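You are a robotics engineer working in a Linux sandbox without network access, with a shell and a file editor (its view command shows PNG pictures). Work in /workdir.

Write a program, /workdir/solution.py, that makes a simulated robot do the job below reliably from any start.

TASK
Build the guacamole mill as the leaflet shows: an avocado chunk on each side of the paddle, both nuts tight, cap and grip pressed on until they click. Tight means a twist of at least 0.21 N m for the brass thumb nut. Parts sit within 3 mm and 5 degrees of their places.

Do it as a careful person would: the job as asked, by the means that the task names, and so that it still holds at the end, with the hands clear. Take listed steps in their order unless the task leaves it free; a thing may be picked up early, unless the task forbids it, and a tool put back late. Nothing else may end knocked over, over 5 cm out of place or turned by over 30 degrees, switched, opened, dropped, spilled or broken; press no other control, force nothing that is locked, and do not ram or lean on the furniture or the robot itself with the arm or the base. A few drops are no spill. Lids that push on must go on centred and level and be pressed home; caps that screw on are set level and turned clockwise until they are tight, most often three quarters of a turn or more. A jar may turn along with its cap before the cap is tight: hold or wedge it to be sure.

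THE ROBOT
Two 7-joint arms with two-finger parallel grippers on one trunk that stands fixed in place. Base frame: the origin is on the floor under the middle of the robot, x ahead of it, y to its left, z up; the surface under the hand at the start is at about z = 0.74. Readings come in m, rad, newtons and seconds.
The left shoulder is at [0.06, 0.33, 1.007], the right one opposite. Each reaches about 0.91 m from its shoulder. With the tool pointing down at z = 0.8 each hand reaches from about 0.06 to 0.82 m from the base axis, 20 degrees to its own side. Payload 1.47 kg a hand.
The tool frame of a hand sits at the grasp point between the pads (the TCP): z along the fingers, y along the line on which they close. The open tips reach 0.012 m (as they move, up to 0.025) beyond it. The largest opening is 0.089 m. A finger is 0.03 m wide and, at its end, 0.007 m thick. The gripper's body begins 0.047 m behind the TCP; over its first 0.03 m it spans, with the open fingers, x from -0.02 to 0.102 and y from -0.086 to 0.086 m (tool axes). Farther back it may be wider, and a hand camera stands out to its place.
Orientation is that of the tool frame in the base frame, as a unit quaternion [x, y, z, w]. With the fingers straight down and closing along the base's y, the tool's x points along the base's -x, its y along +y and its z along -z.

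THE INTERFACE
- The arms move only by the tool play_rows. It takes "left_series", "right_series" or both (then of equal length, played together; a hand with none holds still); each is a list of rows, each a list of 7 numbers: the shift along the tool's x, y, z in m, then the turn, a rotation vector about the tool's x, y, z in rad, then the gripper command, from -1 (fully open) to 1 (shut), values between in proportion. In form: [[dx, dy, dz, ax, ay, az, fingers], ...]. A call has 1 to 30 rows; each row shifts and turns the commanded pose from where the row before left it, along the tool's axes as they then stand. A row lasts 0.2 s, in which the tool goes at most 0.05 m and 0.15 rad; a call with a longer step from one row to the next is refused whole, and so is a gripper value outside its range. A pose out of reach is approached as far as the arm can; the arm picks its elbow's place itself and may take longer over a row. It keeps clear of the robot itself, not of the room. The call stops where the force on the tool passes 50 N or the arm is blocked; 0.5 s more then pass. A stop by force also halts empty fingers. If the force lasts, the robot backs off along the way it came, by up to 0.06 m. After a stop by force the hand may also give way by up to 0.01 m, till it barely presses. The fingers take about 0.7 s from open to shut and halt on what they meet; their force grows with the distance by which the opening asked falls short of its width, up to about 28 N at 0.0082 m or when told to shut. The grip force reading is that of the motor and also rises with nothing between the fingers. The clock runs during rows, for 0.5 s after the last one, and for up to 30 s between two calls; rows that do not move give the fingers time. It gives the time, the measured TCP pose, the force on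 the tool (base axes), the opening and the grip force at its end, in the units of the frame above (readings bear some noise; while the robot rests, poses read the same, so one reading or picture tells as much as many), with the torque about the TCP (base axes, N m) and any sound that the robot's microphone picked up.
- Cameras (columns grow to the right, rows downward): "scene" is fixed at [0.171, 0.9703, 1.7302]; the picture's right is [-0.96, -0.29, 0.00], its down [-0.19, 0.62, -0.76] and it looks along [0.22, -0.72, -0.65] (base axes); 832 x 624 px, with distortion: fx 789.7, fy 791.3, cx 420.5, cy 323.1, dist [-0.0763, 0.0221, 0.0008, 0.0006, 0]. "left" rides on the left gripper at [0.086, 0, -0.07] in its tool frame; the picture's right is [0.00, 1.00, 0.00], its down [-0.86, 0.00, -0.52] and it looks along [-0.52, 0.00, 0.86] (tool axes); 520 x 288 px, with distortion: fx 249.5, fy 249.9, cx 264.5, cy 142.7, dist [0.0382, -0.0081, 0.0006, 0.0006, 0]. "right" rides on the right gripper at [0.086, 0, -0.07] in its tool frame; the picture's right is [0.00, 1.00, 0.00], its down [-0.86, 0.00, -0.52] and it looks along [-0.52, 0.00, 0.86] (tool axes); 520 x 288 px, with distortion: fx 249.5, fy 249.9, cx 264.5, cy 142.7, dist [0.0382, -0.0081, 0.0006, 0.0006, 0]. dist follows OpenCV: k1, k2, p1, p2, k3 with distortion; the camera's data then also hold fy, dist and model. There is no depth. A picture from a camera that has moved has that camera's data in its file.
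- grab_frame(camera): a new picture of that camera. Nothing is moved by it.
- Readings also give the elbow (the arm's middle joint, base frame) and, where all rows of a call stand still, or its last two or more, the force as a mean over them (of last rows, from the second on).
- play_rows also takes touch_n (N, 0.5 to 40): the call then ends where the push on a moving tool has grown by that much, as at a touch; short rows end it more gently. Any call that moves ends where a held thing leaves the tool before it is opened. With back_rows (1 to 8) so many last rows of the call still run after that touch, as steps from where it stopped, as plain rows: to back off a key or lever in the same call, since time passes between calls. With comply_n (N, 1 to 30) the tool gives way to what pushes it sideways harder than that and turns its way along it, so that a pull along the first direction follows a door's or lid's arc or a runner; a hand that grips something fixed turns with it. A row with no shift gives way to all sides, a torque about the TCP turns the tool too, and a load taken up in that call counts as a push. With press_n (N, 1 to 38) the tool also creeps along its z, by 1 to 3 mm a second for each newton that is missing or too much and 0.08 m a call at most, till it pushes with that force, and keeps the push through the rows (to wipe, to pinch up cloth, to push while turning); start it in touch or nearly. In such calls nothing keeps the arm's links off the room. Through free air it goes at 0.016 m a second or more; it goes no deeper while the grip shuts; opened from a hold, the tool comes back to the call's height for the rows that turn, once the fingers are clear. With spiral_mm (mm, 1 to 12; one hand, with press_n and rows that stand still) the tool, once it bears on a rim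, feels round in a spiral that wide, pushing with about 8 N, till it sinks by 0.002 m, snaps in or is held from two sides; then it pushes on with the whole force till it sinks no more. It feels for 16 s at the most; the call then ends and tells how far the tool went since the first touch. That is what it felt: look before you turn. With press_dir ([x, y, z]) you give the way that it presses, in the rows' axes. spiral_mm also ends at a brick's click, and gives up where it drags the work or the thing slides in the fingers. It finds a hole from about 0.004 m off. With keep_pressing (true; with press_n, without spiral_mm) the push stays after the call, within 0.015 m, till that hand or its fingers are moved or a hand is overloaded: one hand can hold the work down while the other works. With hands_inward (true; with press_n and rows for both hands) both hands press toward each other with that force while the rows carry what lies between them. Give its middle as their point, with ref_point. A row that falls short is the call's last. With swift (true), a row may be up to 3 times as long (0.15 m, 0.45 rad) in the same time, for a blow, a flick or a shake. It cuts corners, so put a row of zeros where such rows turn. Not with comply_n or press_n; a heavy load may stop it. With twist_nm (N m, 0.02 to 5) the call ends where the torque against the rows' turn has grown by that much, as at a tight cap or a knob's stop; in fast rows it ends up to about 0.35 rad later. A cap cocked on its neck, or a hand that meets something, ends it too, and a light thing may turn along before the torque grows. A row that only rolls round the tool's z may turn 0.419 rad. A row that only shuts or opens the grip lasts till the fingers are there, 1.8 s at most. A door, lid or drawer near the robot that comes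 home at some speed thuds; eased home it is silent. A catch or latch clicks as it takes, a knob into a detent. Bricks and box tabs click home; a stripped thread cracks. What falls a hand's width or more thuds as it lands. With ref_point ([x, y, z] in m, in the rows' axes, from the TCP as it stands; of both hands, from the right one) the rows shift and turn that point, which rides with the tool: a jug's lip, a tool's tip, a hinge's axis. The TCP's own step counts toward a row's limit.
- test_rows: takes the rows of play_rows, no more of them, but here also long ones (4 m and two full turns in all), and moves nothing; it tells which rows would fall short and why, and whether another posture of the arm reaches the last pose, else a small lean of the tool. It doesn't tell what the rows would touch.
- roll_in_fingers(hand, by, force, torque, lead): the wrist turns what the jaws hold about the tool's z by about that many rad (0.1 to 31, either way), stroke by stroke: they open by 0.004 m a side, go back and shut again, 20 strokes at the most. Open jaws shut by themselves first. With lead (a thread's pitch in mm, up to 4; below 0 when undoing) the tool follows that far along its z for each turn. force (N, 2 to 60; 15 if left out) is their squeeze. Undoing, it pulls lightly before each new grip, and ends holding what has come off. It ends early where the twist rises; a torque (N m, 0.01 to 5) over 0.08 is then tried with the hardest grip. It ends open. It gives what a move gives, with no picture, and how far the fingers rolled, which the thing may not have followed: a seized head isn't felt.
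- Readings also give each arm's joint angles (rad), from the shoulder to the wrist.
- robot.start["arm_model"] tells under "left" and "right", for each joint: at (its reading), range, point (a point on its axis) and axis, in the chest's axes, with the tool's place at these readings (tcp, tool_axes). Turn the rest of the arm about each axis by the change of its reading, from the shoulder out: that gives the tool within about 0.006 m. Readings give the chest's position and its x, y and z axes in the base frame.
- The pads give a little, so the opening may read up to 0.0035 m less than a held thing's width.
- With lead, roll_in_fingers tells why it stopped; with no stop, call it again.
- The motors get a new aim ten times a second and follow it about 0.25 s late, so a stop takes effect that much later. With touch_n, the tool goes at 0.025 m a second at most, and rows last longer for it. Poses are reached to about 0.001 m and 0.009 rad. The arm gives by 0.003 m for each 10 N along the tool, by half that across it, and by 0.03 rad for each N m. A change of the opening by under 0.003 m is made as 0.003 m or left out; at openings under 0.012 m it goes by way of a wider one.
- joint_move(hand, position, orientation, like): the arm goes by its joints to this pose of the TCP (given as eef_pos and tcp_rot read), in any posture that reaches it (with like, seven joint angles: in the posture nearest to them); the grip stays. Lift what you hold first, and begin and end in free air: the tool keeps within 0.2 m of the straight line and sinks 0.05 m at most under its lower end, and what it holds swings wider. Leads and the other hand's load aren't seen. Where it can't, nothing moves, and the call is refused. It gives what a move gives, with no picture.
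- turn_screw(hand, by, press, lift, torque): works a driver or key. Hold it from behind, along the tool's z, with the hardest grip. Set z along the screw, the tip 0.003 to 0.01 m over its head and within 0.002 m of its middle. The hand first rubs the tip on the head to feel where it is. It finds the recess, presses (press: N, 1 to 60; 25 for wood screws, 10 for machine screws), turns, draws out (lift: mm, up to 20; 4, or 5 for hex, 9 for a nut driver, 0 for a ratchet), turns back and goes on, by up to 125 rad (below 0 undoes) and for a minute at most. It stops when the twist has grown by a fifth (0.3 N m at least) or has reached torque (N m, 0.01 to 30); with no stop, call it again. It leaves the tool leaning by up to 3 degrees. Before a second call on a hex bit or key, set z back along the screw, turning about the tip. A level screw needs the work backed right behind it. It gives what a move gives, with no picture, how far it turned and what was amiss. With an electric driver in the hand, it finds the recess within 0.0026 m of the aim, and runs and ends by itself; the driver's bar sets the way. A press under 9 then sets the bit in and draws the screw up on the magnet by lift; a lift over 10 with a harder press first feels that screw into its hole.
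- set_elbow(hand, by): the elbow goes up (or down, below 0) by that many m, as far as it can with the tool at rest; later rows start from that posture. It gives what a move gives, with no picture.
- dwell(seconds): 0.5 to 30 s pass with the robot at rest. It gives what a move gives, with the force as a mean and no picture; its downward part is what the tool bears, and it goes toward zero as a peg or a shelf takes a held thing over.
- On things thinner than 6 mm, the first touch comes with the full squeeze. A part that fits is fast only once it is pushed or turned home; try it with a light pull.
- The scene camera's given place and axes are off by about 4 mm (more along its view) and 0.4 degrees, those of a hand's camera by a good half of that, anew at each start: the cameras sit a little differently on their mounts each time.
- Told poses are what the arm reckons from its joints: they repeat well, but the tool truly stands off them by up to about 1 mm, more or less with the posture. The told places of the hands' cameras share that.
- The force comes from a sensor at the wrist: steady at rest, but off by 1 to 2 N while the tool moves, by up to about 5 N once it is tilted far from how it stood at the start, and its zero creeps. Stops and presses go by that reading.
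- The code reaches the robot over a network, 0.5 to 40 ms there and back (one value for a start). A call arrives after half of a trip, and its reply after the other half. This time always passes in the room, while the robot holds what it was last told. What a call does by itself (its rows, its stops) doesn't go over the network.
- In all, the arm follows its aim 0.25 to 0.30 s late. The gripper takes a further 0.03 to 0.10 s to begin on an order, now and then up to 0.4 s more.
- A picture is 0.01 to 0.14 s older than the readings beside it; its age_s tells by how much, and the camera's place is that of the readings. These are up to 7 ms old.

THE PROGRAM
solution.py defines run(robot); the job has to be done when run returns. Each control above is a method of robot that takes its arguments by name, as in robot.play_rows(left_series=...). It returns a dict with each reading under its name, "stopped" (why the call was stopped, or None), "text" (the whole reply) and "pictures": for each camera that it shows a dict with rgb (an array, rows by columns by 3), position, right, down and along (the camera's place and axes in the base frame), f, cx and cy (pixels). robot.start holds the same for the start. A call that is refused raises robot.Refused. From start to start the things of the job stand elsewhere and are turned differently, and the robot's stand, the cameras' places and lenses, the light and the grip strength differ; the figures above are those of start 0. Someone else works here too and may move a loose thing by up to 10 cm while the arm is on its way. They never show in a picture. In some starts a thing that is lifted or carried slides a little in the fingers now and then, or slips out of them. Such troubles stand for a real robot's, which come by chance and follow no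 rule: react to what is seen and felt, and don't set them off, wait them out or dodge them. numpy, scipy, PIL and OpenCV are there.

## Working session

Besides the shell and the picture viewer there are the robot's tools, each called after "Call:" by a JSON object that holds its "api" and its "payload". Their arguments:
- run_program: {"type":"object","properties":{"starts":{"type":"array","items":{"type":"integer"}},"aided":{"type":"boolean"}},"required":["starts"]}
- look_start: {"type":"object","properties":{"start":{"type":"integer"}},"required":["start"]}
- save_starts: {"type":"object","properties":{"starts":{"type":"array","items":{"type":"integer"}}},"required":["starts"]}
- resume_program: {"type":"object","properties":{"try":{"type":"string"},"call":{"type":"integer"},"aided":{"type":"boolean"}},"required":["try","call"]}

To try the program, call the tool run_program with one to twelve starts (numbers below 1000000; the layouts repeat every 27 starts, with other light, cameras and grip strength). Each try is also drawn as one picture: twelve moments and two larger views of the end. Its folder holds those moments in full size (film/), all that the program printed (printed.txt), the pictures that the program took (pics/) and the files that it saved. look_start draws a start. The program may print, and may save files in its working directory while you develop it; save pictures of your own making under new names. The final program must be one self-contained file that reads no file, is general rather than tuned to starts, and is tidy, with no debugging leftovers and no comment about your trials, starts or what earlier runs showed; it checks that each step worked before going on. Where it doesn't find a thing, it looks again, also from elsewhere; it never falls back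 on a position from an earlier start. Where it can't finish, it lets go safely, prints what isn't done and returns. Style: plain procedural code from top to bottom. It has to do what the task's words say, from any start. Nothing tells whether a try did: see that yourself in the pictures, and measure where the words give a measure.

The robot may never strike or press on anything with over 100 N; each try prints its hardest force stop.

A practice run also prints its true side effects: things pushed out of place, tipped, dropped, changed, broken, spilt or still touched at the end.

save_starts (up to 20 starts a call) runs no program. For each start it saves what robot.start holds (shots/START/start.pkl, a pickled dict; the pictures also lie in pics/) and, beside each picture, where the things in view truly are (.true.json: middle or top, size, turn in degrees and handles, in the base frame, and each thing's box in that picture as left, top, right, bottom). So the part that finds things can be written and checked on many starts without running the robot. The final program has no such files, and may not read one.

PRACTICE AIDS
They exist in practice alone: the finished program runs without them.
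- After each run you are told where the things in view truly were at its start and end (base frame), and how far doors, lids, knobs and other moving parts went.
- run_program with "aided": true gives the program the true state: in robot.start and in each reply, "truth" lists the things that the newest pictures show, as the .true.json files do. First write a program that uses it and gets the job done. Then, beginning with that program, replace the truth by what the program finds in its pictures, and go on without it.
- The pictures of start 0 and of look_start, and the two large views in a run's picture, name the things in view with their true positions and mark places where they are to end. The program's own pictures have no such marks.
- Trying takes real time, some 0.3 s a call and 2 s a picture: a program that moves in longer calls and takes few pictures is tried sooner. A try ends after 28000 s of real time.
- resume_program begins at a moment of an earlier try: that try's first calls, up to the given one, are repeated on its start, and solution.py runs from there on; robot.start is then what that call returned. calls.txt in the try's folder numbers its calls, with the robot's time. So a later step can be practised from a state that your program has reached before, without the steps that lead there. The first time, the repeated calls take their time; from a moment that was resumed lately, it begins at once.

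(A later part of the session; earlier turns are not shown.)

```bash
cd /workdir/dev; cat 60_routes.py 62_survey.py 64_grips.py
```

```text
# ---------------------------------------------------------------- finding room for the hand

PARKED = {'right': frame([0.26, -0.35, 1.14], pointing_down(0)), 'left': frame([0.26, 0.56, 1.14], pointing_down(0.8))}
# The pegs and the paddle's socket on the board, and a fence before the things at the table's far left.
FIXTURES = np.vstack([*[lathe((4, 0), (4, 13), x=x, y=y) for x in (-5, 55) for y in (-330, -390)],
                      lathe((11, 0), (11, 16), x=-85, y=-345), slab(500, 1, 0, 100, y=545, spacing=12)])
# How to look at a spot, in order of choice: the camera's dip in degrees, and how much farther off it stays.
STEEP = ((90, 0), (90, 0.04), (78, 0), (90, 0.08), (78, 0.06), (90, 0.13), (64, 0), (64, 0.08))
SLANTING = ((55, 0), (62, 0), (55, 0.04), (62, 0.05), (55, 0.09), (62, 0.1))
AHEAD = np.radians([0, -15, 15, -30, 30, -50, 50, -90, 90])
COLUMNS = [lathe((70, 700), (70, 1000), x=x / MM, y=y / MM)[::3] for x, y in SHOULDERS.values()]


def hand_boxes(opening):
    """The hand as boxes (low corner, high corner) in the tool's axes; the first four are its pads."""
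    half, tip = opening / 2 / MM, tip_reach(opening) / MM
    finger = np.array([[[-15, half, tip - 11], [15, half + 7.5, tip]], [[-16, half, tip - 45], [16, half + 13.5, tip - 11]],
                       [[-13, half, tip - 55], [13, half + 24, tip - 45]], [[-13, half, tip - 66], [13, half + 38, tip - 55]],
                       [[-8, half + 10, -85], [8, 52 + 0.76 * half, tip - 63]]])
    fingers = np.stack([finger, np.sort(finger * [1, -1, 1], axis=1)], 1).reshape(-1, 2, 3)
    return MM * np.concatenate([fingers, [
        [[-24, -53, -70], [24, 53, -47]], [[-31, -53, -110], [31, 53, -70]], [[-40, -55, -230], [40, 55, -110]],
        [[-58, -18, -120], [-30, 18, -77]], [[73, -14, -100], [111, 14, -63]],
        [[55, -7, -112], [80, 7, -85]], [[30, -7, -130], [55, 7, -100]]]])


def box_corners(boxes):
    return np.stack([boxes[:, pick, [0, 1, 2]] for pick in np.ndindex(2, 2, 2)], 1).reshape(-1, 3)


def gap_to(points, pose, boxes):
    """The least distance from some points to boxes that ride on a pose, up to 5 cm."""
    local = apply(inverse(pose), points).astype(np.float32)
    local = local[((local > boxes[:, 0].min(0) - 0.05) & (local < boxes[:, 1].max(0) + 0.05)).all(1)]
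    gaps = [np.maximum(np.maximum(low - local, local - high), 0) for low, high in boxes.astype(np.float32)]
    return np.sqrt(min((gap * gap).sum(1).min(initial=0.0025) for gap in gaps))


def to_wall(points):
    return apply(inverse(STATE['bench']), points)[..., 1] - WALL


def headroom(pose, boxes):
    """The least distance of boxes that ride on a pose from the bench, and from the wall less a margin."""
    points = apply(pose, box_corners(boxes))
    return min((points[:, 2] - ground(points)).min(), to_wall(points).min() - 0.008)


def obstacles(*but):
    """Points on all that stands on the bench, but for some parts."""
    rim = slab(*(BOARD_HIGH - BOARD_LOW) / MM, 0, 0)[::2] + [*(BOARD_LOW + BOARD_HIGH) / 2, 0]
    rim = rim[np.isclose(rim[:, :2], BOARD_LOW).any(1) | np.isclose(rim[:, :2], BOARD_HIGH).any(1)]
    points = np.vstack([apply(STATE['bench'], np.vstack([FIXTURES, rim])), *STATE['cradles'].values(), *COLUMNS,
                        *[body_of(part) for part in STATE['parts'] if not any(part is other for other in but)]])
    return points[np.unique(np.round(points / 0.003) @ [1e6, 1e3, 1], return_index=True)[1]]


def arm_gaps(hand, angles, points):
    """For rows of joint angles: the least distance of forearm and wrist from some points and from the wall."""
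    joints = arm_frames(hand, angles)[1]
    balls = np.stack([joints[:, 3], (joints[:, 3] + joints[:, 4]) / 2, joints[:, 4], joints[:, 6]], 1)
    radii = np.array([0.1, 0.095, 0.095, 0.06])
    return (np.minimum(cKDTree(points).query(balls, distance_upper_bound=0.16)[0], to_wall(balls)) - radii).min(1)


def judge(hand, poses, openings, points, rise, least=1.5 * MM):
    """What each tool pose costs, coming down on it from above: infinite if it is out of reach or has no room."""
    poses = np.array(poses)
    angles, good = postures(hand, poses)
    above, good_above = postures(hand, [shifted(pose, Z * rise) for pose in poses], angles)
    good &= good_above & (np.abs(above - angles).max(1) < 0.5 + 3 * rise) & (arm_gaps(hand, angles, points) > 0.005)
    costs = np.full(len(poses), np.inf)
    shapes = [hand_boxes(opening) for opening in openings]
    for index in np.flatnonzero(good):
        if min(headroom(poses[index], boxes) for boxes in shapes) < least:
            continue
        gap, height = min(0.05, to_wall(apply(poses[index], box_corners(shapes[0]))).min() / 2 - 0.007), 0.0
        while gap > least and height < rise + 0.004:
            here = gap_to(points, shifted(poses[index], Z * height), shapes[0])
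            gap, height = min(gap, here + height / 20 * (here > least)), height + max(here, 0.004)
        if gap > least:
            wrist, stretched = np.abs(angles[index, 4:]), above[index, 3] < 0.72
            costs[index] = 4 * np.exp(-gap / 0.005) + 0.3 * wrist[0] + 0.1 * wrist[2] ** 2 + 2 * (wrist[2] > 2.85) + 3 * stretched
    return costs


def route_is_clear(hand, stations, points, margin):
    """Whether the hand and its load stay clear while the joints go evenly from each posture to the next."""
    path = np.vstack([np.linspace(a, b, int(np.abs(b - a).max() / (0.012 + 2 * margin)) + 2)
                      for a, b in zip(stations, stations[1:])])
    poses = arm_frames(hand, path)[0]
    shapes = [(np.eye(4), hand_boxes(float(reading(hand, 'width'))))]
    if STATE['held']:
        body = KINDS[STATE['held']['part']['kind']]['body']
        shapes.append((STATE['held']['pose'], np.array([[body.min(0), body.max(0)]])))
    return all(min(gap_to(points, pose @ place, boxes), headroom(pose @ place, boxes)) > margin
               for pose in poses[np.argsort(poses[:, 2, 3])] for place, boxes in shapes
               ) and arm_gaps(hand, path, points).min() > -0.01


def stations_over(hand, pose, angles, points, margin):
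    """The clear poses at and straight over a pose that the arm reaches from its posture there, each with its posture."""
    poses = [shifted(pose, Z * rise) for rise in np.arange(11) * 0.025]
    above, good = postures(hand, poses, angles)
    above[0], good[0] = angles, True
    return [station for station, within in zip(zip(poses, above), np.cumprod(good))
            if within and route_is_clear(hand, [station[1]] * 2, points, margin)]


def travel(hand, goal):
    """Takes the tool to a pose by the lowest clear route: straight up, across by the joints, straight down."""
    other = HANDS[hand == 'right']
    if np.linalg.norm(STATE['aim'][other][:3, 3] - PARKED[other][:3, 3]) > 0.01 and goal is not PARKED[hand]:
        travel(other, PARKED[other])
    points = obstacles(*[STATE['held']['part']] if STATE['held'] else [])
    start = STATE['aim'][hand]
    passes = [frame([x, y * (1 if hand == 'left' else -1), 1.14], pose[:3, :3])
              for pose in (goal, start) for x, y in ((0.5, 0.15), (0.4, 0.3))]
    detours = [[(pose, angles)] for pose, angles, good in zip(passes, *postures(hand, passes)) if good]
    for margin, ways in ((0.02, [[]]), (0.01, [[]]), (0.02, detours), (0.007, [[], *detours]), (0.003, [[], *detours])):
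        ladders = [stations_over(hand, start, reading(hand, 'joint angles'), points, margin),
                   stations_over(hand, goal, postures(hand, [goal])[0][0], points, margin)]
        rungs = {tuple(sum(pose[2, 3] < height for pose, _ in ladder[:-1]) for ladder in ladders)
                 for height in np.arange(0.75, 1.3, 0.025)} if all(ladders) else ()
        for route in [[ladders[0][up], *way, ladders[1][down]] for way in ways for up, down in sorted(rungs)]:
            if route_is_clear(hand, [angles for _, angles in route], points, margin):
                if route[0][0][2, 3] > start[2, 3]:
                    go(hand, route[0][0], stride=0.03)
                for pose, angles in route[1:]:
                    swing_to(hand, pose, angles)
                if route[-1][0][2, 3] > goal[2, 3]:
                    go(hand, goal, stride=0.03)
                return
    raise Setback(f'no clear route for the {hand} hand')


def hands_for(spot):
    """The hands that may work at a spot, the handier one first."""
    return ('left', 'right') if spot[1] > STATE['bench'][1, 3] + 0.12 else ('right', 'left')[:1 + (spot[1] > -0.2)]


def view_of(spot, distance, headings=None, hand=None, vantages=STEEP):
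    """Takes a picture of a spot from the handiest place, with the camera toward one of some headings, the first if it can."""
    points, choices = obstacles(), np.arange(12) * np.pi / 6 if headings is None else headings
    for hand in [hand] if hand else hands_for(spot):
        for dip, further in vantages:
            axes = [pointing_down(angle, np.radians(dip - 90) + CAMERA_DIP) for angle in choices]
            poses = [frame(spot - tool @ apply(CAMERA_MOUNT, Z * (distance + further)), tool) for tool in axes]
            costs = judge(hand, poses, [float(reading(hand, 'width'))], points, 0.02, least=0.022)
            costs += 0 if headings is None else 2 * np.abs(wrap(headings - headings[0], np.pi))
            if np.isfinite(costs.min()):
                travel(hand, poses[costs.argmin()])
                return look(hand)
    raise Setback('there is no place to look from')


# ---------------------------------------------------------------- looking over the bench

# Places for the camera over the bench, in the axes of the mill's base: hand, x, y and heading.
LOOKOUTS = (('right', -0.13, -0.05, 1.57), ('right', -0.02, -0.2, 1.57), ('right', -0.13, -0.3, -1.57),
            ('right', 0.03, -0.36, -1.57), ('left', -0.13, 0.36, 1.57), ('left', -0.07, 0.2, -1.57))
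SURE, SEEN = 0.45, 0.3


def overhead(place, heading):
    """The tool's pose with its camera at a place and looking straight down."""
    axes = pointing_down(heading, CAMERA_DIP)
    return frame(place - axes @ CAMERA_MOUNT[:3, 3], axes)


def find_base():
    """Raises the hands, finds the mill's base and returns the pictures taken."""
    pictures = STATE['robot'].start['pictures']
    views = [make_view(pictures[hand], FULL_OPENING, STATE['mount'][hand]) for hand in HANDS]
    for hand in HANDS:
        if STATE['aim'][hand][2, 3] < 1.07:
            lift(hand, 1.08 - STATE['aim'][hand][2, 3], stride=0.025)
    swing_to('left', PARKED['left'], postures('left', [PARKED['left']])[0][0])
    for place in ([0.5, -0.08, 1.22], [0.45, -0.25, 1.22], [0.45, 0.08, 1.22]):
        goal = overhead(place, np.pi / 2)
        swing_to('right', goal, postures('right', [goal])[0][0])
        views.append(look('right'))
        for part in sort_out(sightings('base', views) + sightings('deck', views), []):
            if part['kind'] == 'base' and part['score'] > 0.5:
                part.update(pose=part['pose'] @ frame(axes=turn(Z * np.pi * (part['pose'][0, 0] < 0))), placed=True)
                STATE['parts'], STATE['bench'] = [part], part['pose']
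                return views[2:]
    raise Setback('the base of the mill is not to be seen')


def find_leaflet(views):
    """Finds the leaflet behind the mill, so that the hands keep clear of it."""
    def pose_of(x, y, heading):
        return STATE['bench'] @ frame([x, y, TABLE_TOP - BOARD_TOP], turn(Z * heading))

    best = np.array([0.17, 0.0, 0.0])
    for scale in (4, 2, 2, 1):
        for step in np.diag([0.007, 0.012, 0.03]) * scale:
            best = max((best + k * step for k in range(-2, 3)), key=lambda at: cover('leaflet', pose_of(*at), views))
    pose = fit('leaflet', pose_of(*best), views, (8, 8, 0.1), (0.1, 0.1, 3))[0]
    STATE['parts'].append({'kind': 'leaflet', 'pose': pose, 'score': 1.0, 'placed': True})


def loose(kind=None):
    held = STATE['held'] and STATE['held']['part']
    return [part for part in STATE['parts'] if not part['placed'] and part is not held and kind in (None, part['kind'])]


def placed(kind):
    return [part for part in STATE['parts'] if part['placed'] and part['kind'] == kind]


def notice(views, afresh=None):
    """Brings the loose parts up to date with new pictures; looks anew for those in doubt, and for one kind."""
    for view in views:
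        view.pop('clear', None)
    parts = loose()
    for part in parts:
        points = body_of(part)[::5]
        seen = [view for view in views if sample(clear_pixels(view), project(view, points)[None]).mean() > 0.6
                and unit(view['eye'][:3, 3] - points[0])[2] > 0.5]
        if seen:
            pose, part['score'] = settle(part['kind'], part['pose'], seen, 3, (5, 3, 2))
            part['pose'] = pose if part['score'] > SURE else part['pose']
    others = [part for part in STATE['parts'] if not any(part is one for one in parts)]
    for kind, traits in KINDS.items():
        known = sum(part['kind'] == kind and part['score'] > SURE for part in STATE['parts'])
        if known < traits['count'] or kind == afresh:
            parts += sightings(kind, views)
    STATE['parts'] = others + sort_out(parts, others)


def survey(shift=(0, 0)):
    """Takes pictures of the whole bench from above."""
    views = []
    for hand, x, y, heading in LOOKOUTS:
        goal = overhead(apply(STATE['bench'], [x + shift[0], y + shift[1], 0.39]), heading)
        if postures(hand, [goal])[1][0]:
            travel(hand, goal)
            set_opening(hand, FULL_OPENING)
            views.append(look(hand))
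    return views


def take_stock():
    """Finds the base, the leaflet and the parts, and with their help the true mounts of the cameras."""
    views = find_base() + survey()
    find_leaflet(views)
    notice(views)
    marks = [part for part in STATE['parts']
             if part['score'] > 0.6 and lean_of(part['pose']) < 2 and part['kind'] not in ('leaflet', 'crank')]
    for hand in HANDS:
        own = [view for view in views if view['hand'] == hand]
        STATE['mount'][hand] = calibrate(own, marks) if own else STATE['mount'][hand]
    for part in loose() + placed('base'):
        part['pose'] = settle(part['kind'], part['pose'], views, 2, (3, 2))[0]


# ---------------------------------------------------------------- choosing a grip

def pinch(point, width, bite, pitch=0, aside=0, spin=0, roll=0, cost=0.0):
    """A way to hold a part: the pads close on a point of it, so far within their tips and aside (mm, degrees)."""
    axes = turn(Z * np.radians(spin)) @ turn(X * np.radians(roll)) @ pointing_down(0, np.radians(pitch))
    place = np.multiply(point, MM) - axes @ [aside * MM, 0, tip_reach(width * MM) - bite * MM]
    return {'pose': frame(place, axes), 'width': width * MM, 'cost': cost}


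def from_above(point, width, depth, pitches=(0, -15, 15), spins=(0,), roll=0):
    """Pinches from above, in which the pads reach so deep under a point at the top of the part."""
    return [pinch(np.subtract(point, Z * (depth - 15 * abs(np.sin(np.radians(pitch))))), width, 0, pitch, 0, spin, roll,
                  cost=abs(pitch) / 10) for pitch in pitches for spin in spins]


def across(height, width, depth, pitches, cost=0):
    """Pinches for a turned part that lies on its side, in which a corner of the pads reaches so deep past its axis."""
    return [pinch((np.sign(pitch) * depth, 0, height), width, 0, pitch, 15 * np.sign(pitch * (90 - abs(pitch))),
                  cost=cost + abs(abs(pitch) - 45) / 25 + 7 / depth) for pitch in pitches]


def tube_grips(length, width):
    return (from_above((0, 0, length), width, 20) + across(length - 16, width, 7.5, (-45, 45, -60, 60, -30, 30, -75, 75))
            + across(8, width, 6, (-70, 70), cost=3))


GRIPS = {
    'long spacer': tube_grips(75, 20),
    'short spacer': tube_grips(60, 20),
    'bowl': [grip for side in (-1, 1) for grip in from_above((0, side * 58, 56), 6, 15, roll=-15 * side)],
    'deck': from_above((63.5, 0, 12), 17, 16, spins=(-90, 90)),
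    'hopper': [grip for side in (-1, 1) for grip in from_above((0, side * 59, 66), 5, 17, roll=-12 * side)],
    'sieve': from_above((0, 0, 19), 22, 13),
    'paddle': from_above((0, 0, 106), 10, 30, (0,), range(0, 180, 15)) + from_above((0, 0, 106), 10, 25, (-15, 15), (0, 90)),
    'chunk': [pinch((x, 0, 19), 42, 4.5, pitch * side, 0, 90 + 90 * side)
              for x, pitch in ((-7, 13), (-7, 11), (-3, 8), (0, 4)) for side in (1, -1)],
    'bridge': from_above((0, 0, 14), 30, 11, spins=(90,)),
    'nut': from_above((0, 0, 14), 29, 11, (0,)),
    'crank': from_above((0, -24, 12), 24, 9.5, spins=(-90, 90)),
    'cap': from_above((0, 0, 18), 19, 14) + across(10, 19, 6.5, (-45, 45, -60, 60)),
    'grip': from_above((0, 0, 35), 26, 20) + across(22, 26, 9.5, (-45, 45, -60, 60, -30, 30)),
}
# Further grips that serve only to set a part down where it is easier to take.
ROUGH_GRIPS = {
    'long spacer': [grip for height in (37, 60) for depth in (7.5, 3) for grip in across(height, 20, depth, (-90, 90))],
    'short spacer': [grip for depth in (7.5, 3) for grip in across(30, 20, depth, (-90, 90))],
    'bridge': [grip for y in (-55, 55) for grip in from_above((0, y, 14), 30, 11, (0,), (-90, 90))]
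    + [pinch((0, y, z), 30, 0, pitch, 0, 90, cost=4) for y, z, pitch in ((-90, 6, 50), (-97, 3, 36), (-100, 2, 30))],
    'chunk': from_above((-5, 0, 29), 42, 20, (0, -15, 15, -30, 30), (0, 180)),
    'nut': [pinch((0, 0, 9.5), 29, bite, pitch, aside, cost=4 / bite + abs(aside) / 10 + abs(wrap(pitch, 180)) / 60)
            for bite in (2.5, 5) for pitch in (0, 20, -20, 40, -40, 60, -60, 135, -135) for aside in (-9, 0, 9)]
    + across(9.5, 29, 3, (135, -135)),
    'cap': across(8, 19, 6.5, (-90, 90)),
    'grip': across(22, 26, 9.5, (-90, 90)),
}


def symmetries(kind, flips=False):
    """The turns that leave a kind of part looking the same."""
    traits = KINDS[kind]
    turns = [frame(axes=turn(Z * 2 * np.pi * k / traits['turns'])) for k in range(traits['turns'])]
    over = frame(Z * traits['height'], turn(X * np.pi))
    return turns + [over @ one for one in turns if flips and traits['flips']]


def release_opening(width):
    """How far the fingers open to let go of a part; a wide part leaves little room."""
    return width + (0.008 if width < 0.04 else 0.004)


def best_seat(hand, kind, grip, seats, points):
    """For a part held in a grip: the cost, the part's pose and the tool's pose at the handiest of some seats."""
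    best = (np.inf, None, None)
    for seat in sorted(seats, key=lambda seat: seat['cost']):
        if seat['cost'] < best[0]:
            poses = [seat['pose'] @ one @ grip['pose'] for one in seat.get('turns') or symmetries(kind)]
            costs = judge(hand, poses, [release_opening(grip['width']), grip['width']], points, seat['rise']) + seat['cost']
            if costs.min() < best[0]:
                best = (costs.min(), seat, poses[costs.argmin()])
    return best


def plan_pick(part, grips, seats, *without):
    """The handiest way to take a part to one of some seats, if some other parts were not there, or None."""
    kind, plans = part['kind'], []
    points, others = obstacles(*without), obstacles(part, *without)
    stands = [part['pose'] @ one for one in symmetries(kind, flips=True)]
    for rank, hand in enumerate(hands_for(middle_of(part))):
        for grip in sorted(grips, key=lambda grip: grip['cost']):
            least = min([plan['cost'] for plan in plans], default=np.inf) - grip['cost'] - rank
            at_seat = None
            options = [stand for stand in stands if (stand @ grip['pose'])[2, 2] < -0.45]
            for spare in (0.022, 0.012, 0.006) if options and least > 0 else ():
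                costs = judge(hand, [stand @ grip['pose'] for stand in options],
                              [grip['width'] + spare, grip['width']], points, HOVER)
                costs += [2 * ((stand @ grip['pose'])[2, 0] < -0.4) for stand in options]
                if costs.min() < least:
                    at_seat = best_seat(hand, kind, grip, seats, others)[0] if at_seat is None else at_seat
                    cost = costs.min() + at_seat
                    if cost < least:
                        least = cost
                        plans.append({'cost': cost + grip['cost'] + rank, 'hand': hand, 'grip': grip, 'seats': seats,
                                      'stand': options[costs.argmin()], 'opening': grip['width'] + spare})
    return min(plans, key=lambda plan: plan['cost'], default=None)
```

```bash
cd /workdir/dev; cat 66_seats.py 75_job.py dbg.py sub.py lg.sh
```

```text
# ---------------------------------------------------------------- the places in the mill

# For each kind, in the leaflet's order: the part that shows where it goes, its spots on that part and its
# height there, and the heights above its place at which it may catch on the way down (all in mm).
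RODS_AT = [(0, -92), (0, 92)]
PLACES = {
    'long spacer': ('base', RODS_AT, 22, [177]),
    'bowl': ('base', [(0, 0)], 22, [5]),
    'deck': ('base', [(0, 0)], 97, [102]),
    'hopper': ('deck', [(0, 0)], -6, [18]),
    'sieve': ('hopper', [(0, 0)], 3.5, [15]),
    'paddle': ('sieve', [(0, 0)], 3.5, [16]),
    'chunk': ('paddle', [(28, 0), (-28, 0)], 0, []),
    'short spacer': ('deck', RODS_AT, 12, [90]),
    'bridge': ('paddle', [(0, 0)], 71, [57, 47, 35, 30]),
    'nut': ('bridge', RODS_AT, 14, [16]),
    'crank': ('paddle', [(0, 0)], 106, [22, 12]),
    'cap': ('crank', [(0, 0)], 12, [10]),
    'grip': ('crank', [(0, -62)], 12, [20]),
}
# The heights over their places below which nuts must be turned, and cap and grip be pressed (mm).
FREE_TRAVEL_ENDS = {'nut': 11, 'cap': 4, 'grip': 6}
THREAD, THREAD_LENGTH, TIGHT = 1.25 * MM, 8.5 * MM, 0.3
# The crank hangs a little on the shaft's key, and turns on it by so much to either side (rad).
CRANK_SAG, CRANK_PLAY = 0.05, 0.055
SOFT_SQUEEZE = 2 * MM
HOVER, SQUEEZE_OPENING = 0.06, 0.058
# The room that the mill takes up as it grows.
MILL = np.vstack([slab(150, 230, 0, 109, spacing=12), lathe((64, 109), (64, 157)), slab(30, 220, 109, 199, spacing=12)])


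def places(kind):
    """The poses of a kind of part in the finished mill."""
    guide, spots, z, _ = PLACES[kind]
    pose = placed(guide)[0]['pose']
    pointer = placed({'chunk': 'paddle', 'crank': 'paddle', 'nut': 'bridge'}.get(kind, 'deck')) or placed('base')
    heading = heading_of(pointer[0]['pose'])
    axes = pose[:3, :3] if guide == 'crank' else turn(Z * wrap(heading, np.pi))
    if kind == 'chunk':
        pose = shifted(pose, (placed('deck')[0]['pose'] - pose)[:3, 3] * [0.5, 0.5, 0])
    return [frame(pose[:3, 3] + axes @ [x * MM, y * MM, z * MM], axes @ turn(Z * np.pi * (x < 0))) for x, y in spots]


def free_seats(kind, but=None):
    """Where a part may be let go: at a place that no other has taken, or, where it can slide home, some way above it."""
    seats = []
    for index, pose in enumerate(places(kind)):
        if not any(part['place'] == index and part is not but for part in placed(kind)):
            for short in (0, 0.02, 0.04, 0.06) if 'spacer' in kind else (0.002, 0.005, 0.009, 0.016, 0.025) if kind == 'chunk' else (0,):
                catches = [height * MM - short for height in PLACES[kind][3]]
                rise = max([0.016 if kind == 'nut' else 0.04 - short, *catches]) + 0.018
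                seats.append({'place': index, 'pose': shifted(pose, Z * short), 'short': short, 'catches': catches,
                              'rise': rise, 'cost': short * (5 if catches else 300)})
    return seats


def serving_hands():
    """The hands that reach over the middle of the mill."""
    over = frame(apply(placed('base')[0]['pose'], Z * 0.26), pointing_down(0))
    return [hand for hand in HANDS if postures(hand, [over])[1][0]] or HANDS


def pick_cost(hand, kind, pose, points):
    """What it would cost to take a part with a pose in one of the grips that bring it to its place."""
    tools = [pose @ one @ grip['pose'] for grip in GRIPS[kind][:6] for one in symmetries(kind, flips=True)[::2 if
             KINDS[kind]['turns'] > 2 and lean_of(pose) < 45 else 1]]
    tools, width = [tool for tool in tools if tool[2, 2] < -0.45], GRIPS[kind][0]['width']
    return judge(hand, tools, [width + 0.012, width], points, HOVER).min() if tools else np.inf


def spare_seats(part):
    """Free spots on the bench where a part may be set down, upright or else on its side, and be taken again with ease."""
    kind, found = part['kind'], []
    others = np.vstack([obstacles(part), apply(placed('base')[0]['pose'], MILL)])
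    taken = cKDTree(np.vstack([others[others[:, 2] > BOARD_TOP + 2 * MM], body_of(part)])[:, :2])
    spots = apply(STATE['bench'], np.stack(np.meshgrid(np.arange(-0.21, 0.24, 0.01), np.arange(-0.5, 0.51, 0.01), [0]), -1))
    spots = spots.reshape(-1, 3)
    hands = serving_hands()
    reach = np.min([np.linalg.norm(spots[:, :2] - SHOULDERS[hand], axis=1) for hand in hands], 0)
    spots = spots[(reach > 0.26) & (reach < 0.66) & (taken.query(spots[:, :2])[0] > 0.03)]
    for lean in (0, 90) if lean_of(part['pose']) > (120 if kind == 'nut' else 70) else (0,):
        for heading in np.arange(4 if lean else max(1, 4 // KINDS[kind]['turns'])) * np.pi / 2:
            shape = resting(kind, np.zeros(3), heading, lean, 0)
            plan = np.unique(np.round(apply(shape, KINDS[kind]['body'])[:, :2] / 0.008), axis=0) * 0.008
            points = spots[:, None] + np.c_[plan, np.zeros(len(plan))]
            room, beyond = taken.query(points[..., :2], distance_upper_bound=0.1)[0].min(1), off_board(points)
            costs = np.linalg.norm(spots - middle_of(part), axis=1) + 6 * np.exp(-room / 0.03) + lean / 30
            to_edges = apply(inverse(STATE['bench']), points)[..., :2].min(1) - [TABLE_EDGE + 0.025, WALL + 0.06]
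            costs[(room < 0.016) | (beyond.max(1) > -0.006) & (beyond.min(1) < 0.015) | (to_edges.min(1) < 0)] = np.inf
            for _ in range(6):
                spot, cost = spots[costs.argmin()], costs.min()
                costs[np.linalg.norm(spots - spot, axis=1) < 0.06] = np.inf
                pose = shifted(shape, [*spot[:2], ground(spot)])
                hand = min(hands, key=lambda hand: np.linalg.norm(spot[:2] - SHOULDERS[hand]))
                cost += pick_cost(hand, kind, pose, others) if np.isfinite(cost) else 0
                found += [(cost, pose)] if np.isfinite(cost) else []
    return [{'pose': shifted(pose, Z * short), 'short': short, 'catches': [], 'rise': HOVER, 'cost': cost + 100 * short}
            for cost, pose in sorted(found, key=lambda pair: pair[0])[:12]
            for short in ((0, 0.005, 0.009, 0.012) if kind in ('nut', 'bridge') else (0,))]


def plan_aside(part, *without):
    return plan_pick(part, GRIPS[part['kind']] + ROUGH_GRIPS.get(part['kind'], []), spare_seats(part), *without)


def first_to_move(part, plan_for):
    """The loose neighbour of a part without which there would be a plan for it, or None."""
    near = cKDTree(body_of(part))
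    gaps = [(near.query(body_of(other))[0].min(), other) for other in loose() if other is not part]
    for gap, other in sorted(gaps, key=lambda pair: pair[0])[:3]:
        if gap < 0.07 and plan_for(other) and plan_aside(other):
            return other
    return None


def in_the_way(part):
    """Which part to set aside, if there is no way to bring a part straight to its place: a neighbour or the part itself."""
    seats = free_seats(part['kind'])
    return (first_to_move(part, lambda other: plan_pick(part, GRIPS[part['kind']], seats, other))
            or plan_aside(part) and part or first_to_move(part, lambda other: plan_aside(part, other)))


def under_deck():
    """The loose parts that could not be taken from under the deck's edge."""
    deck = cKDTree(apply(places('deck')[0], DECK)[:, :2])
    return [part for part in loose() if part['kind'] != 'deck' and deck.query(body_of(part)[:, :2])[0].min() < 0.042]


# ---------------------------------------------------------------- the steps

def put_in(kind, choice):
    """Brings a loose part of a kind to its place, or first makes that possible."""
    part, view = find(kind, choice)
    plan = plan_pick(part, GRIPS[kind], free_seats(kind))
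    if plan is None:
        return set_aside(in_the_way(part) or part)
    log('plan', plan['hand'], round(plan['cost'], 2), plan['opening'], 'tool lean %.0f' % (180 - lean_of(plan['stand'] @ plan['grip']['pose'])))
    guide = PLACES[kind][0]
    if placed(guide)[0].get('seen by') != plan['hand']:
        inspect(plan['hand'], [guide])
    take(part, plan, [view])
    install(carry_to(free_seats(kind)))


def install(seat):
    STATE['heard'] = ''
    lower_into(seat)
    fasten(seat)
    let_go(seat)


def put_right(part):
    """Takes hold of a part in the mill again: a nut or the cap to make it fast, another to set it down better."""
    kind = part['kind']
    seats = [seat for seat in free_seats(kind, part) if seat['place'] == part['place']]
    plan = plan_pick(part, GRIPS[kind], seats)
    part['mended'] = part.get('mended', 0) + 1
    if plan is None:
        raise Setback(f'there is no way to take hold of the {kind} again')
    if kind in ('nut', 'cap'):
        seize(part, plan)
        STATE['heard'], STATE['held']['seat'] = '', seats[0]
        fasten(seats[0])
        let_go(seats[0])
    else:
        take(part, plan)
        install(carry_to(seats))


def is_astray(part):
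    """Whether a part that nothing guides into its place sits too far off it."""
    place = places(part['kind'])[part['place']]
    turned = abs(wrap(heading_of(part['pose']) - heading_of(place), np.pi)) * (KINDS[part['kind']]['turns'] < 3)
    off = np.linalg.norm(part['pose'][:2, 3] - place[:2, 3])
    log('off', part['kind'], round(off, 4), round(np.degrees(turned), 1))
    return part['kind'] in ('bowl', 'chunk') and (off > 2.8 * MM or turned > np.radians(4.5))


def lies_elsewhere(part):
    """Looks over the bench for a part that does not show in its place."""
    kind, count = part['kind'], len(loose(part['kind']))
    forget(part)
    notice(survey(), afresh=kind)
    if sum(other['score'] > SURE for other in loose(kind)) > count:
        return True
    STATE['parts'] = [other for other in STATE['parts'] if other['placed'] or other['score'] > SURE] + [part]
    return False


def review(part):
    """Looks at a part that was let go in the mill, and does what it still needs."""
    kind = part['kind']
    inspect(part['hand'], [kind])
    if part['score'] < SEEN and not (part['felt'] or part.get('fast')):
        inspect(part['hand'], [kind], heading=np.pi / 2)
        if part['score'] < SEEN and lies_elsewhere(part):
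            return
    if kind == 'grip' and not part.get('fast'):
        squeeze_grip(part)
    elif kind in ('nut', 'cap') and not part.get('fast') or is_astray(part) and part.get('mended', 0) < 2:
        put_right(part)
    else:
        part['home'] = True


def advance(kind, choice):
    """Does the next thing that the step for a kind of part needs."""
    waiting = [part for part in placed(kind) if not part['home']]
    if waiting:
        review(waiting[0])
    elif kind == 'deck' and under_deck():
        set_aside(under_deck()[0])
    else:
        put_in(kind, choice)


def forget(part):
    STATE['parts'] = [other for other in STATE['parts'] if other is not part]


def recover():
    """After a setback: returns what a hand still holds, gives up what it has lost, and doubts the mill's place."""
    held = STATE['held']
    if STATE['grip']:
        STATE['grip']['cost'] += 1
    for part in STATE['parts']:
        part.pop('seen by', None)
    if held and is_held():
        put_back()
    elif held:
        seat = held['seat']
        off = held_pose()[:3, 3] - seat['pose'][:3, 3]
        if 'place' in seat and np.linalg.norm(off[:2]) < 5 * MM and off[2] < max([0.012, *seat['catches']]):
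            let_go(seat)
        else:
            forget(held['part'])
    STATE.update(held=None, grip=None)


def undone():
    """The kinds of parts that are not yet all home, in the leaflet's order."""
    if 'pop' in STATE['heard']:
        STATE['heard'] = ''
        for part in placed('cap'):
            part.update(fast=False, home=False)
    return [kind for kind in PLACES if sum(part['home'] for part in placed(kind)) < KINDS[kind]['count']]


def attempt(action, *arguments):
    """Does something; returns whether it went without a setback."""
    try:
        action(*arguments)
        return True
    except Setback as setback:
        print(f'Setback: {setback}.')
        log('SETBACK', setback)
        peek('right')
        peek('left')
        return False


def run(robot):
    get_ready(robot)
    tries, setbacks = collections.Counter(), collections.Counter()
    ready = attempt(take_stock)
    while ready and undone():
        kind = undone()[0]
        tries[kind] += 1
        if tries[kind] > 20 or setbacks[kind] > 6:
            break
        log(checkpoint(kind))
        if STATE['held'] or not attempt(advance, kind, setbacks[kind]):
            setbacks[kind] += 1
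            attempt(recover)
    if STATE['held']:
        attempt(recover)
    for hand in HANDS if ready else ():
        attempt(travel, hand, PARKED[hand])
    print(f"Not done: {', '.join(undone())}." if undone() else 'The mill is built.')


import pickle as _pk, time as _tm, base64 as _b64, zlib as _zl, traceback as _tb
np.set_printoptions(precision=4, suppress=True, linewidth=200, legacy='1.25') if np.__version__ >= '2' else np.set_printoptions(precision=4, suppress=True, linewidth=200)
_command = command
_LOG = {'n': 0}
def log(*a):
    with open('log.txt', 'a') as f: print('%6.1f' % STATE['readings']['time'], *a, file=f)
def checkpoint(name):
    if 'tag' not in _LOG:
        for p in STATE['parts']: log(p['kind'], '%.2f' % p['score'], middle_of(p), '%.0f' % lean_of(p['pose']))
    _LOG['tag'] = name
    d = {k: v for k, v in STATE.items() if k not in ('robot', 'readings')}
    d['readings'] = {k: v for k, v in STATE['readings'].items() if k not in ('pictures', 'truth', 'text')}
    d['start'] = {k: STATE['robot'].start[k] for k in ('arm_model', 'chest position')}
    _pk.dump(d, open('ck%03d.pkl' % _LOG['n'], 'wb')); return '===== %s checkpoint %d real %d' % (name, _LOG['n'], _tm.time() % 100000)
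def peek(hand):
    look(hand)
_get_ready, _take_stock = get_ready, take_stock
def get_ready(robot):
    restore(robot, *RESUME) if RESUME else _get_ready(robot)
def take_stock():
    if not RESUME: _take_stock()
def restore(robot, blob, n):
    d = _pk.loads(_zl.decompress(_b64.b64decode(blob)))
    robot.start.update(d.pop('start')); STATE.update({'heard': '', **d}, robot=robot); _LOG['n'] = n
def command(name, **k):
    h = k.get('hand') or k.get('camera') or ('left' if 'left_series' in k else 'right')
    _LOG['n'] += 1
    try:
        r = _command(name, **k)
    except Setback as e:
        log('#%d' % _LOG['n'], name, 'REFUSED', e); raise
    if name == 'grab_frame':
        _pk.dump({'pic': r['pictures'][h], 'hand': h, 'width': STATE['readings'].get(h + '_width'), 'mount': STATE['mount'].get(h), 'truth': r.get('truth'), 'tag': _LOG.get('tag'), 'parts': STATE.get('parts'), 'held': STATE.get('held'), 'bench': STATE.get('bench'), 'cradles': STATE.get('cradles')}, open('v%03d.pkl' % _LOG['n'], 'wb'))
        log('#%d' % _LOG['n'], 'look', h)
    elif name != 'dwell':
        o = {a: b for a, b in k.items() if not a.endswith('series') and a not in ('press_dir', 'hand', 'position', 'orientation', 'like')}
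        extra = {a: b for a, b in r.items() if not a.startswith(('left_', 'right_', 'chest', 'left j', 'right j')) and a not in ('time', 'text', 'stopped', 'pictures', 'truth')}
        log('#%d' % _LOG['n'], name[:4], h[0], o or '', np.array(r[h + '_eef_pos']), 'F', r[h + '_ft_force'], 'T', r[h + '_ft_torque'], 'w', r[h + '_width'], r[h + '_gripper_force'], (r['stopped'] or '').replace('the force on the tool changed by as much as was asked', 'TOUCH').split('; the commanded')[0][:200], extra or '')
    return r
def sub(f,a,b):
    s=open('/workdir/dev/'+f).read(); assert s.count(a)==1,(f,a,s.count(a)); open('/workdir/dev/'+f,'w').write(s.replace(a,b))
#!/bin/bash
# compact log: lg.sh run [from-pattern]
sed -n "/${2:-=====}/,\$p" /workdir/runs/$1/log.txt | grep -v '#[0-9]* join' | grep -v '#.* play .  \[.*[0-9]  $' | sed 's/array(//g; s/stopped in row/row/; s/ (right hand)//; s/ (left hand)//; s/{.stopped.*//; s/  */ /g' | cut -c1-${W:-170}
```

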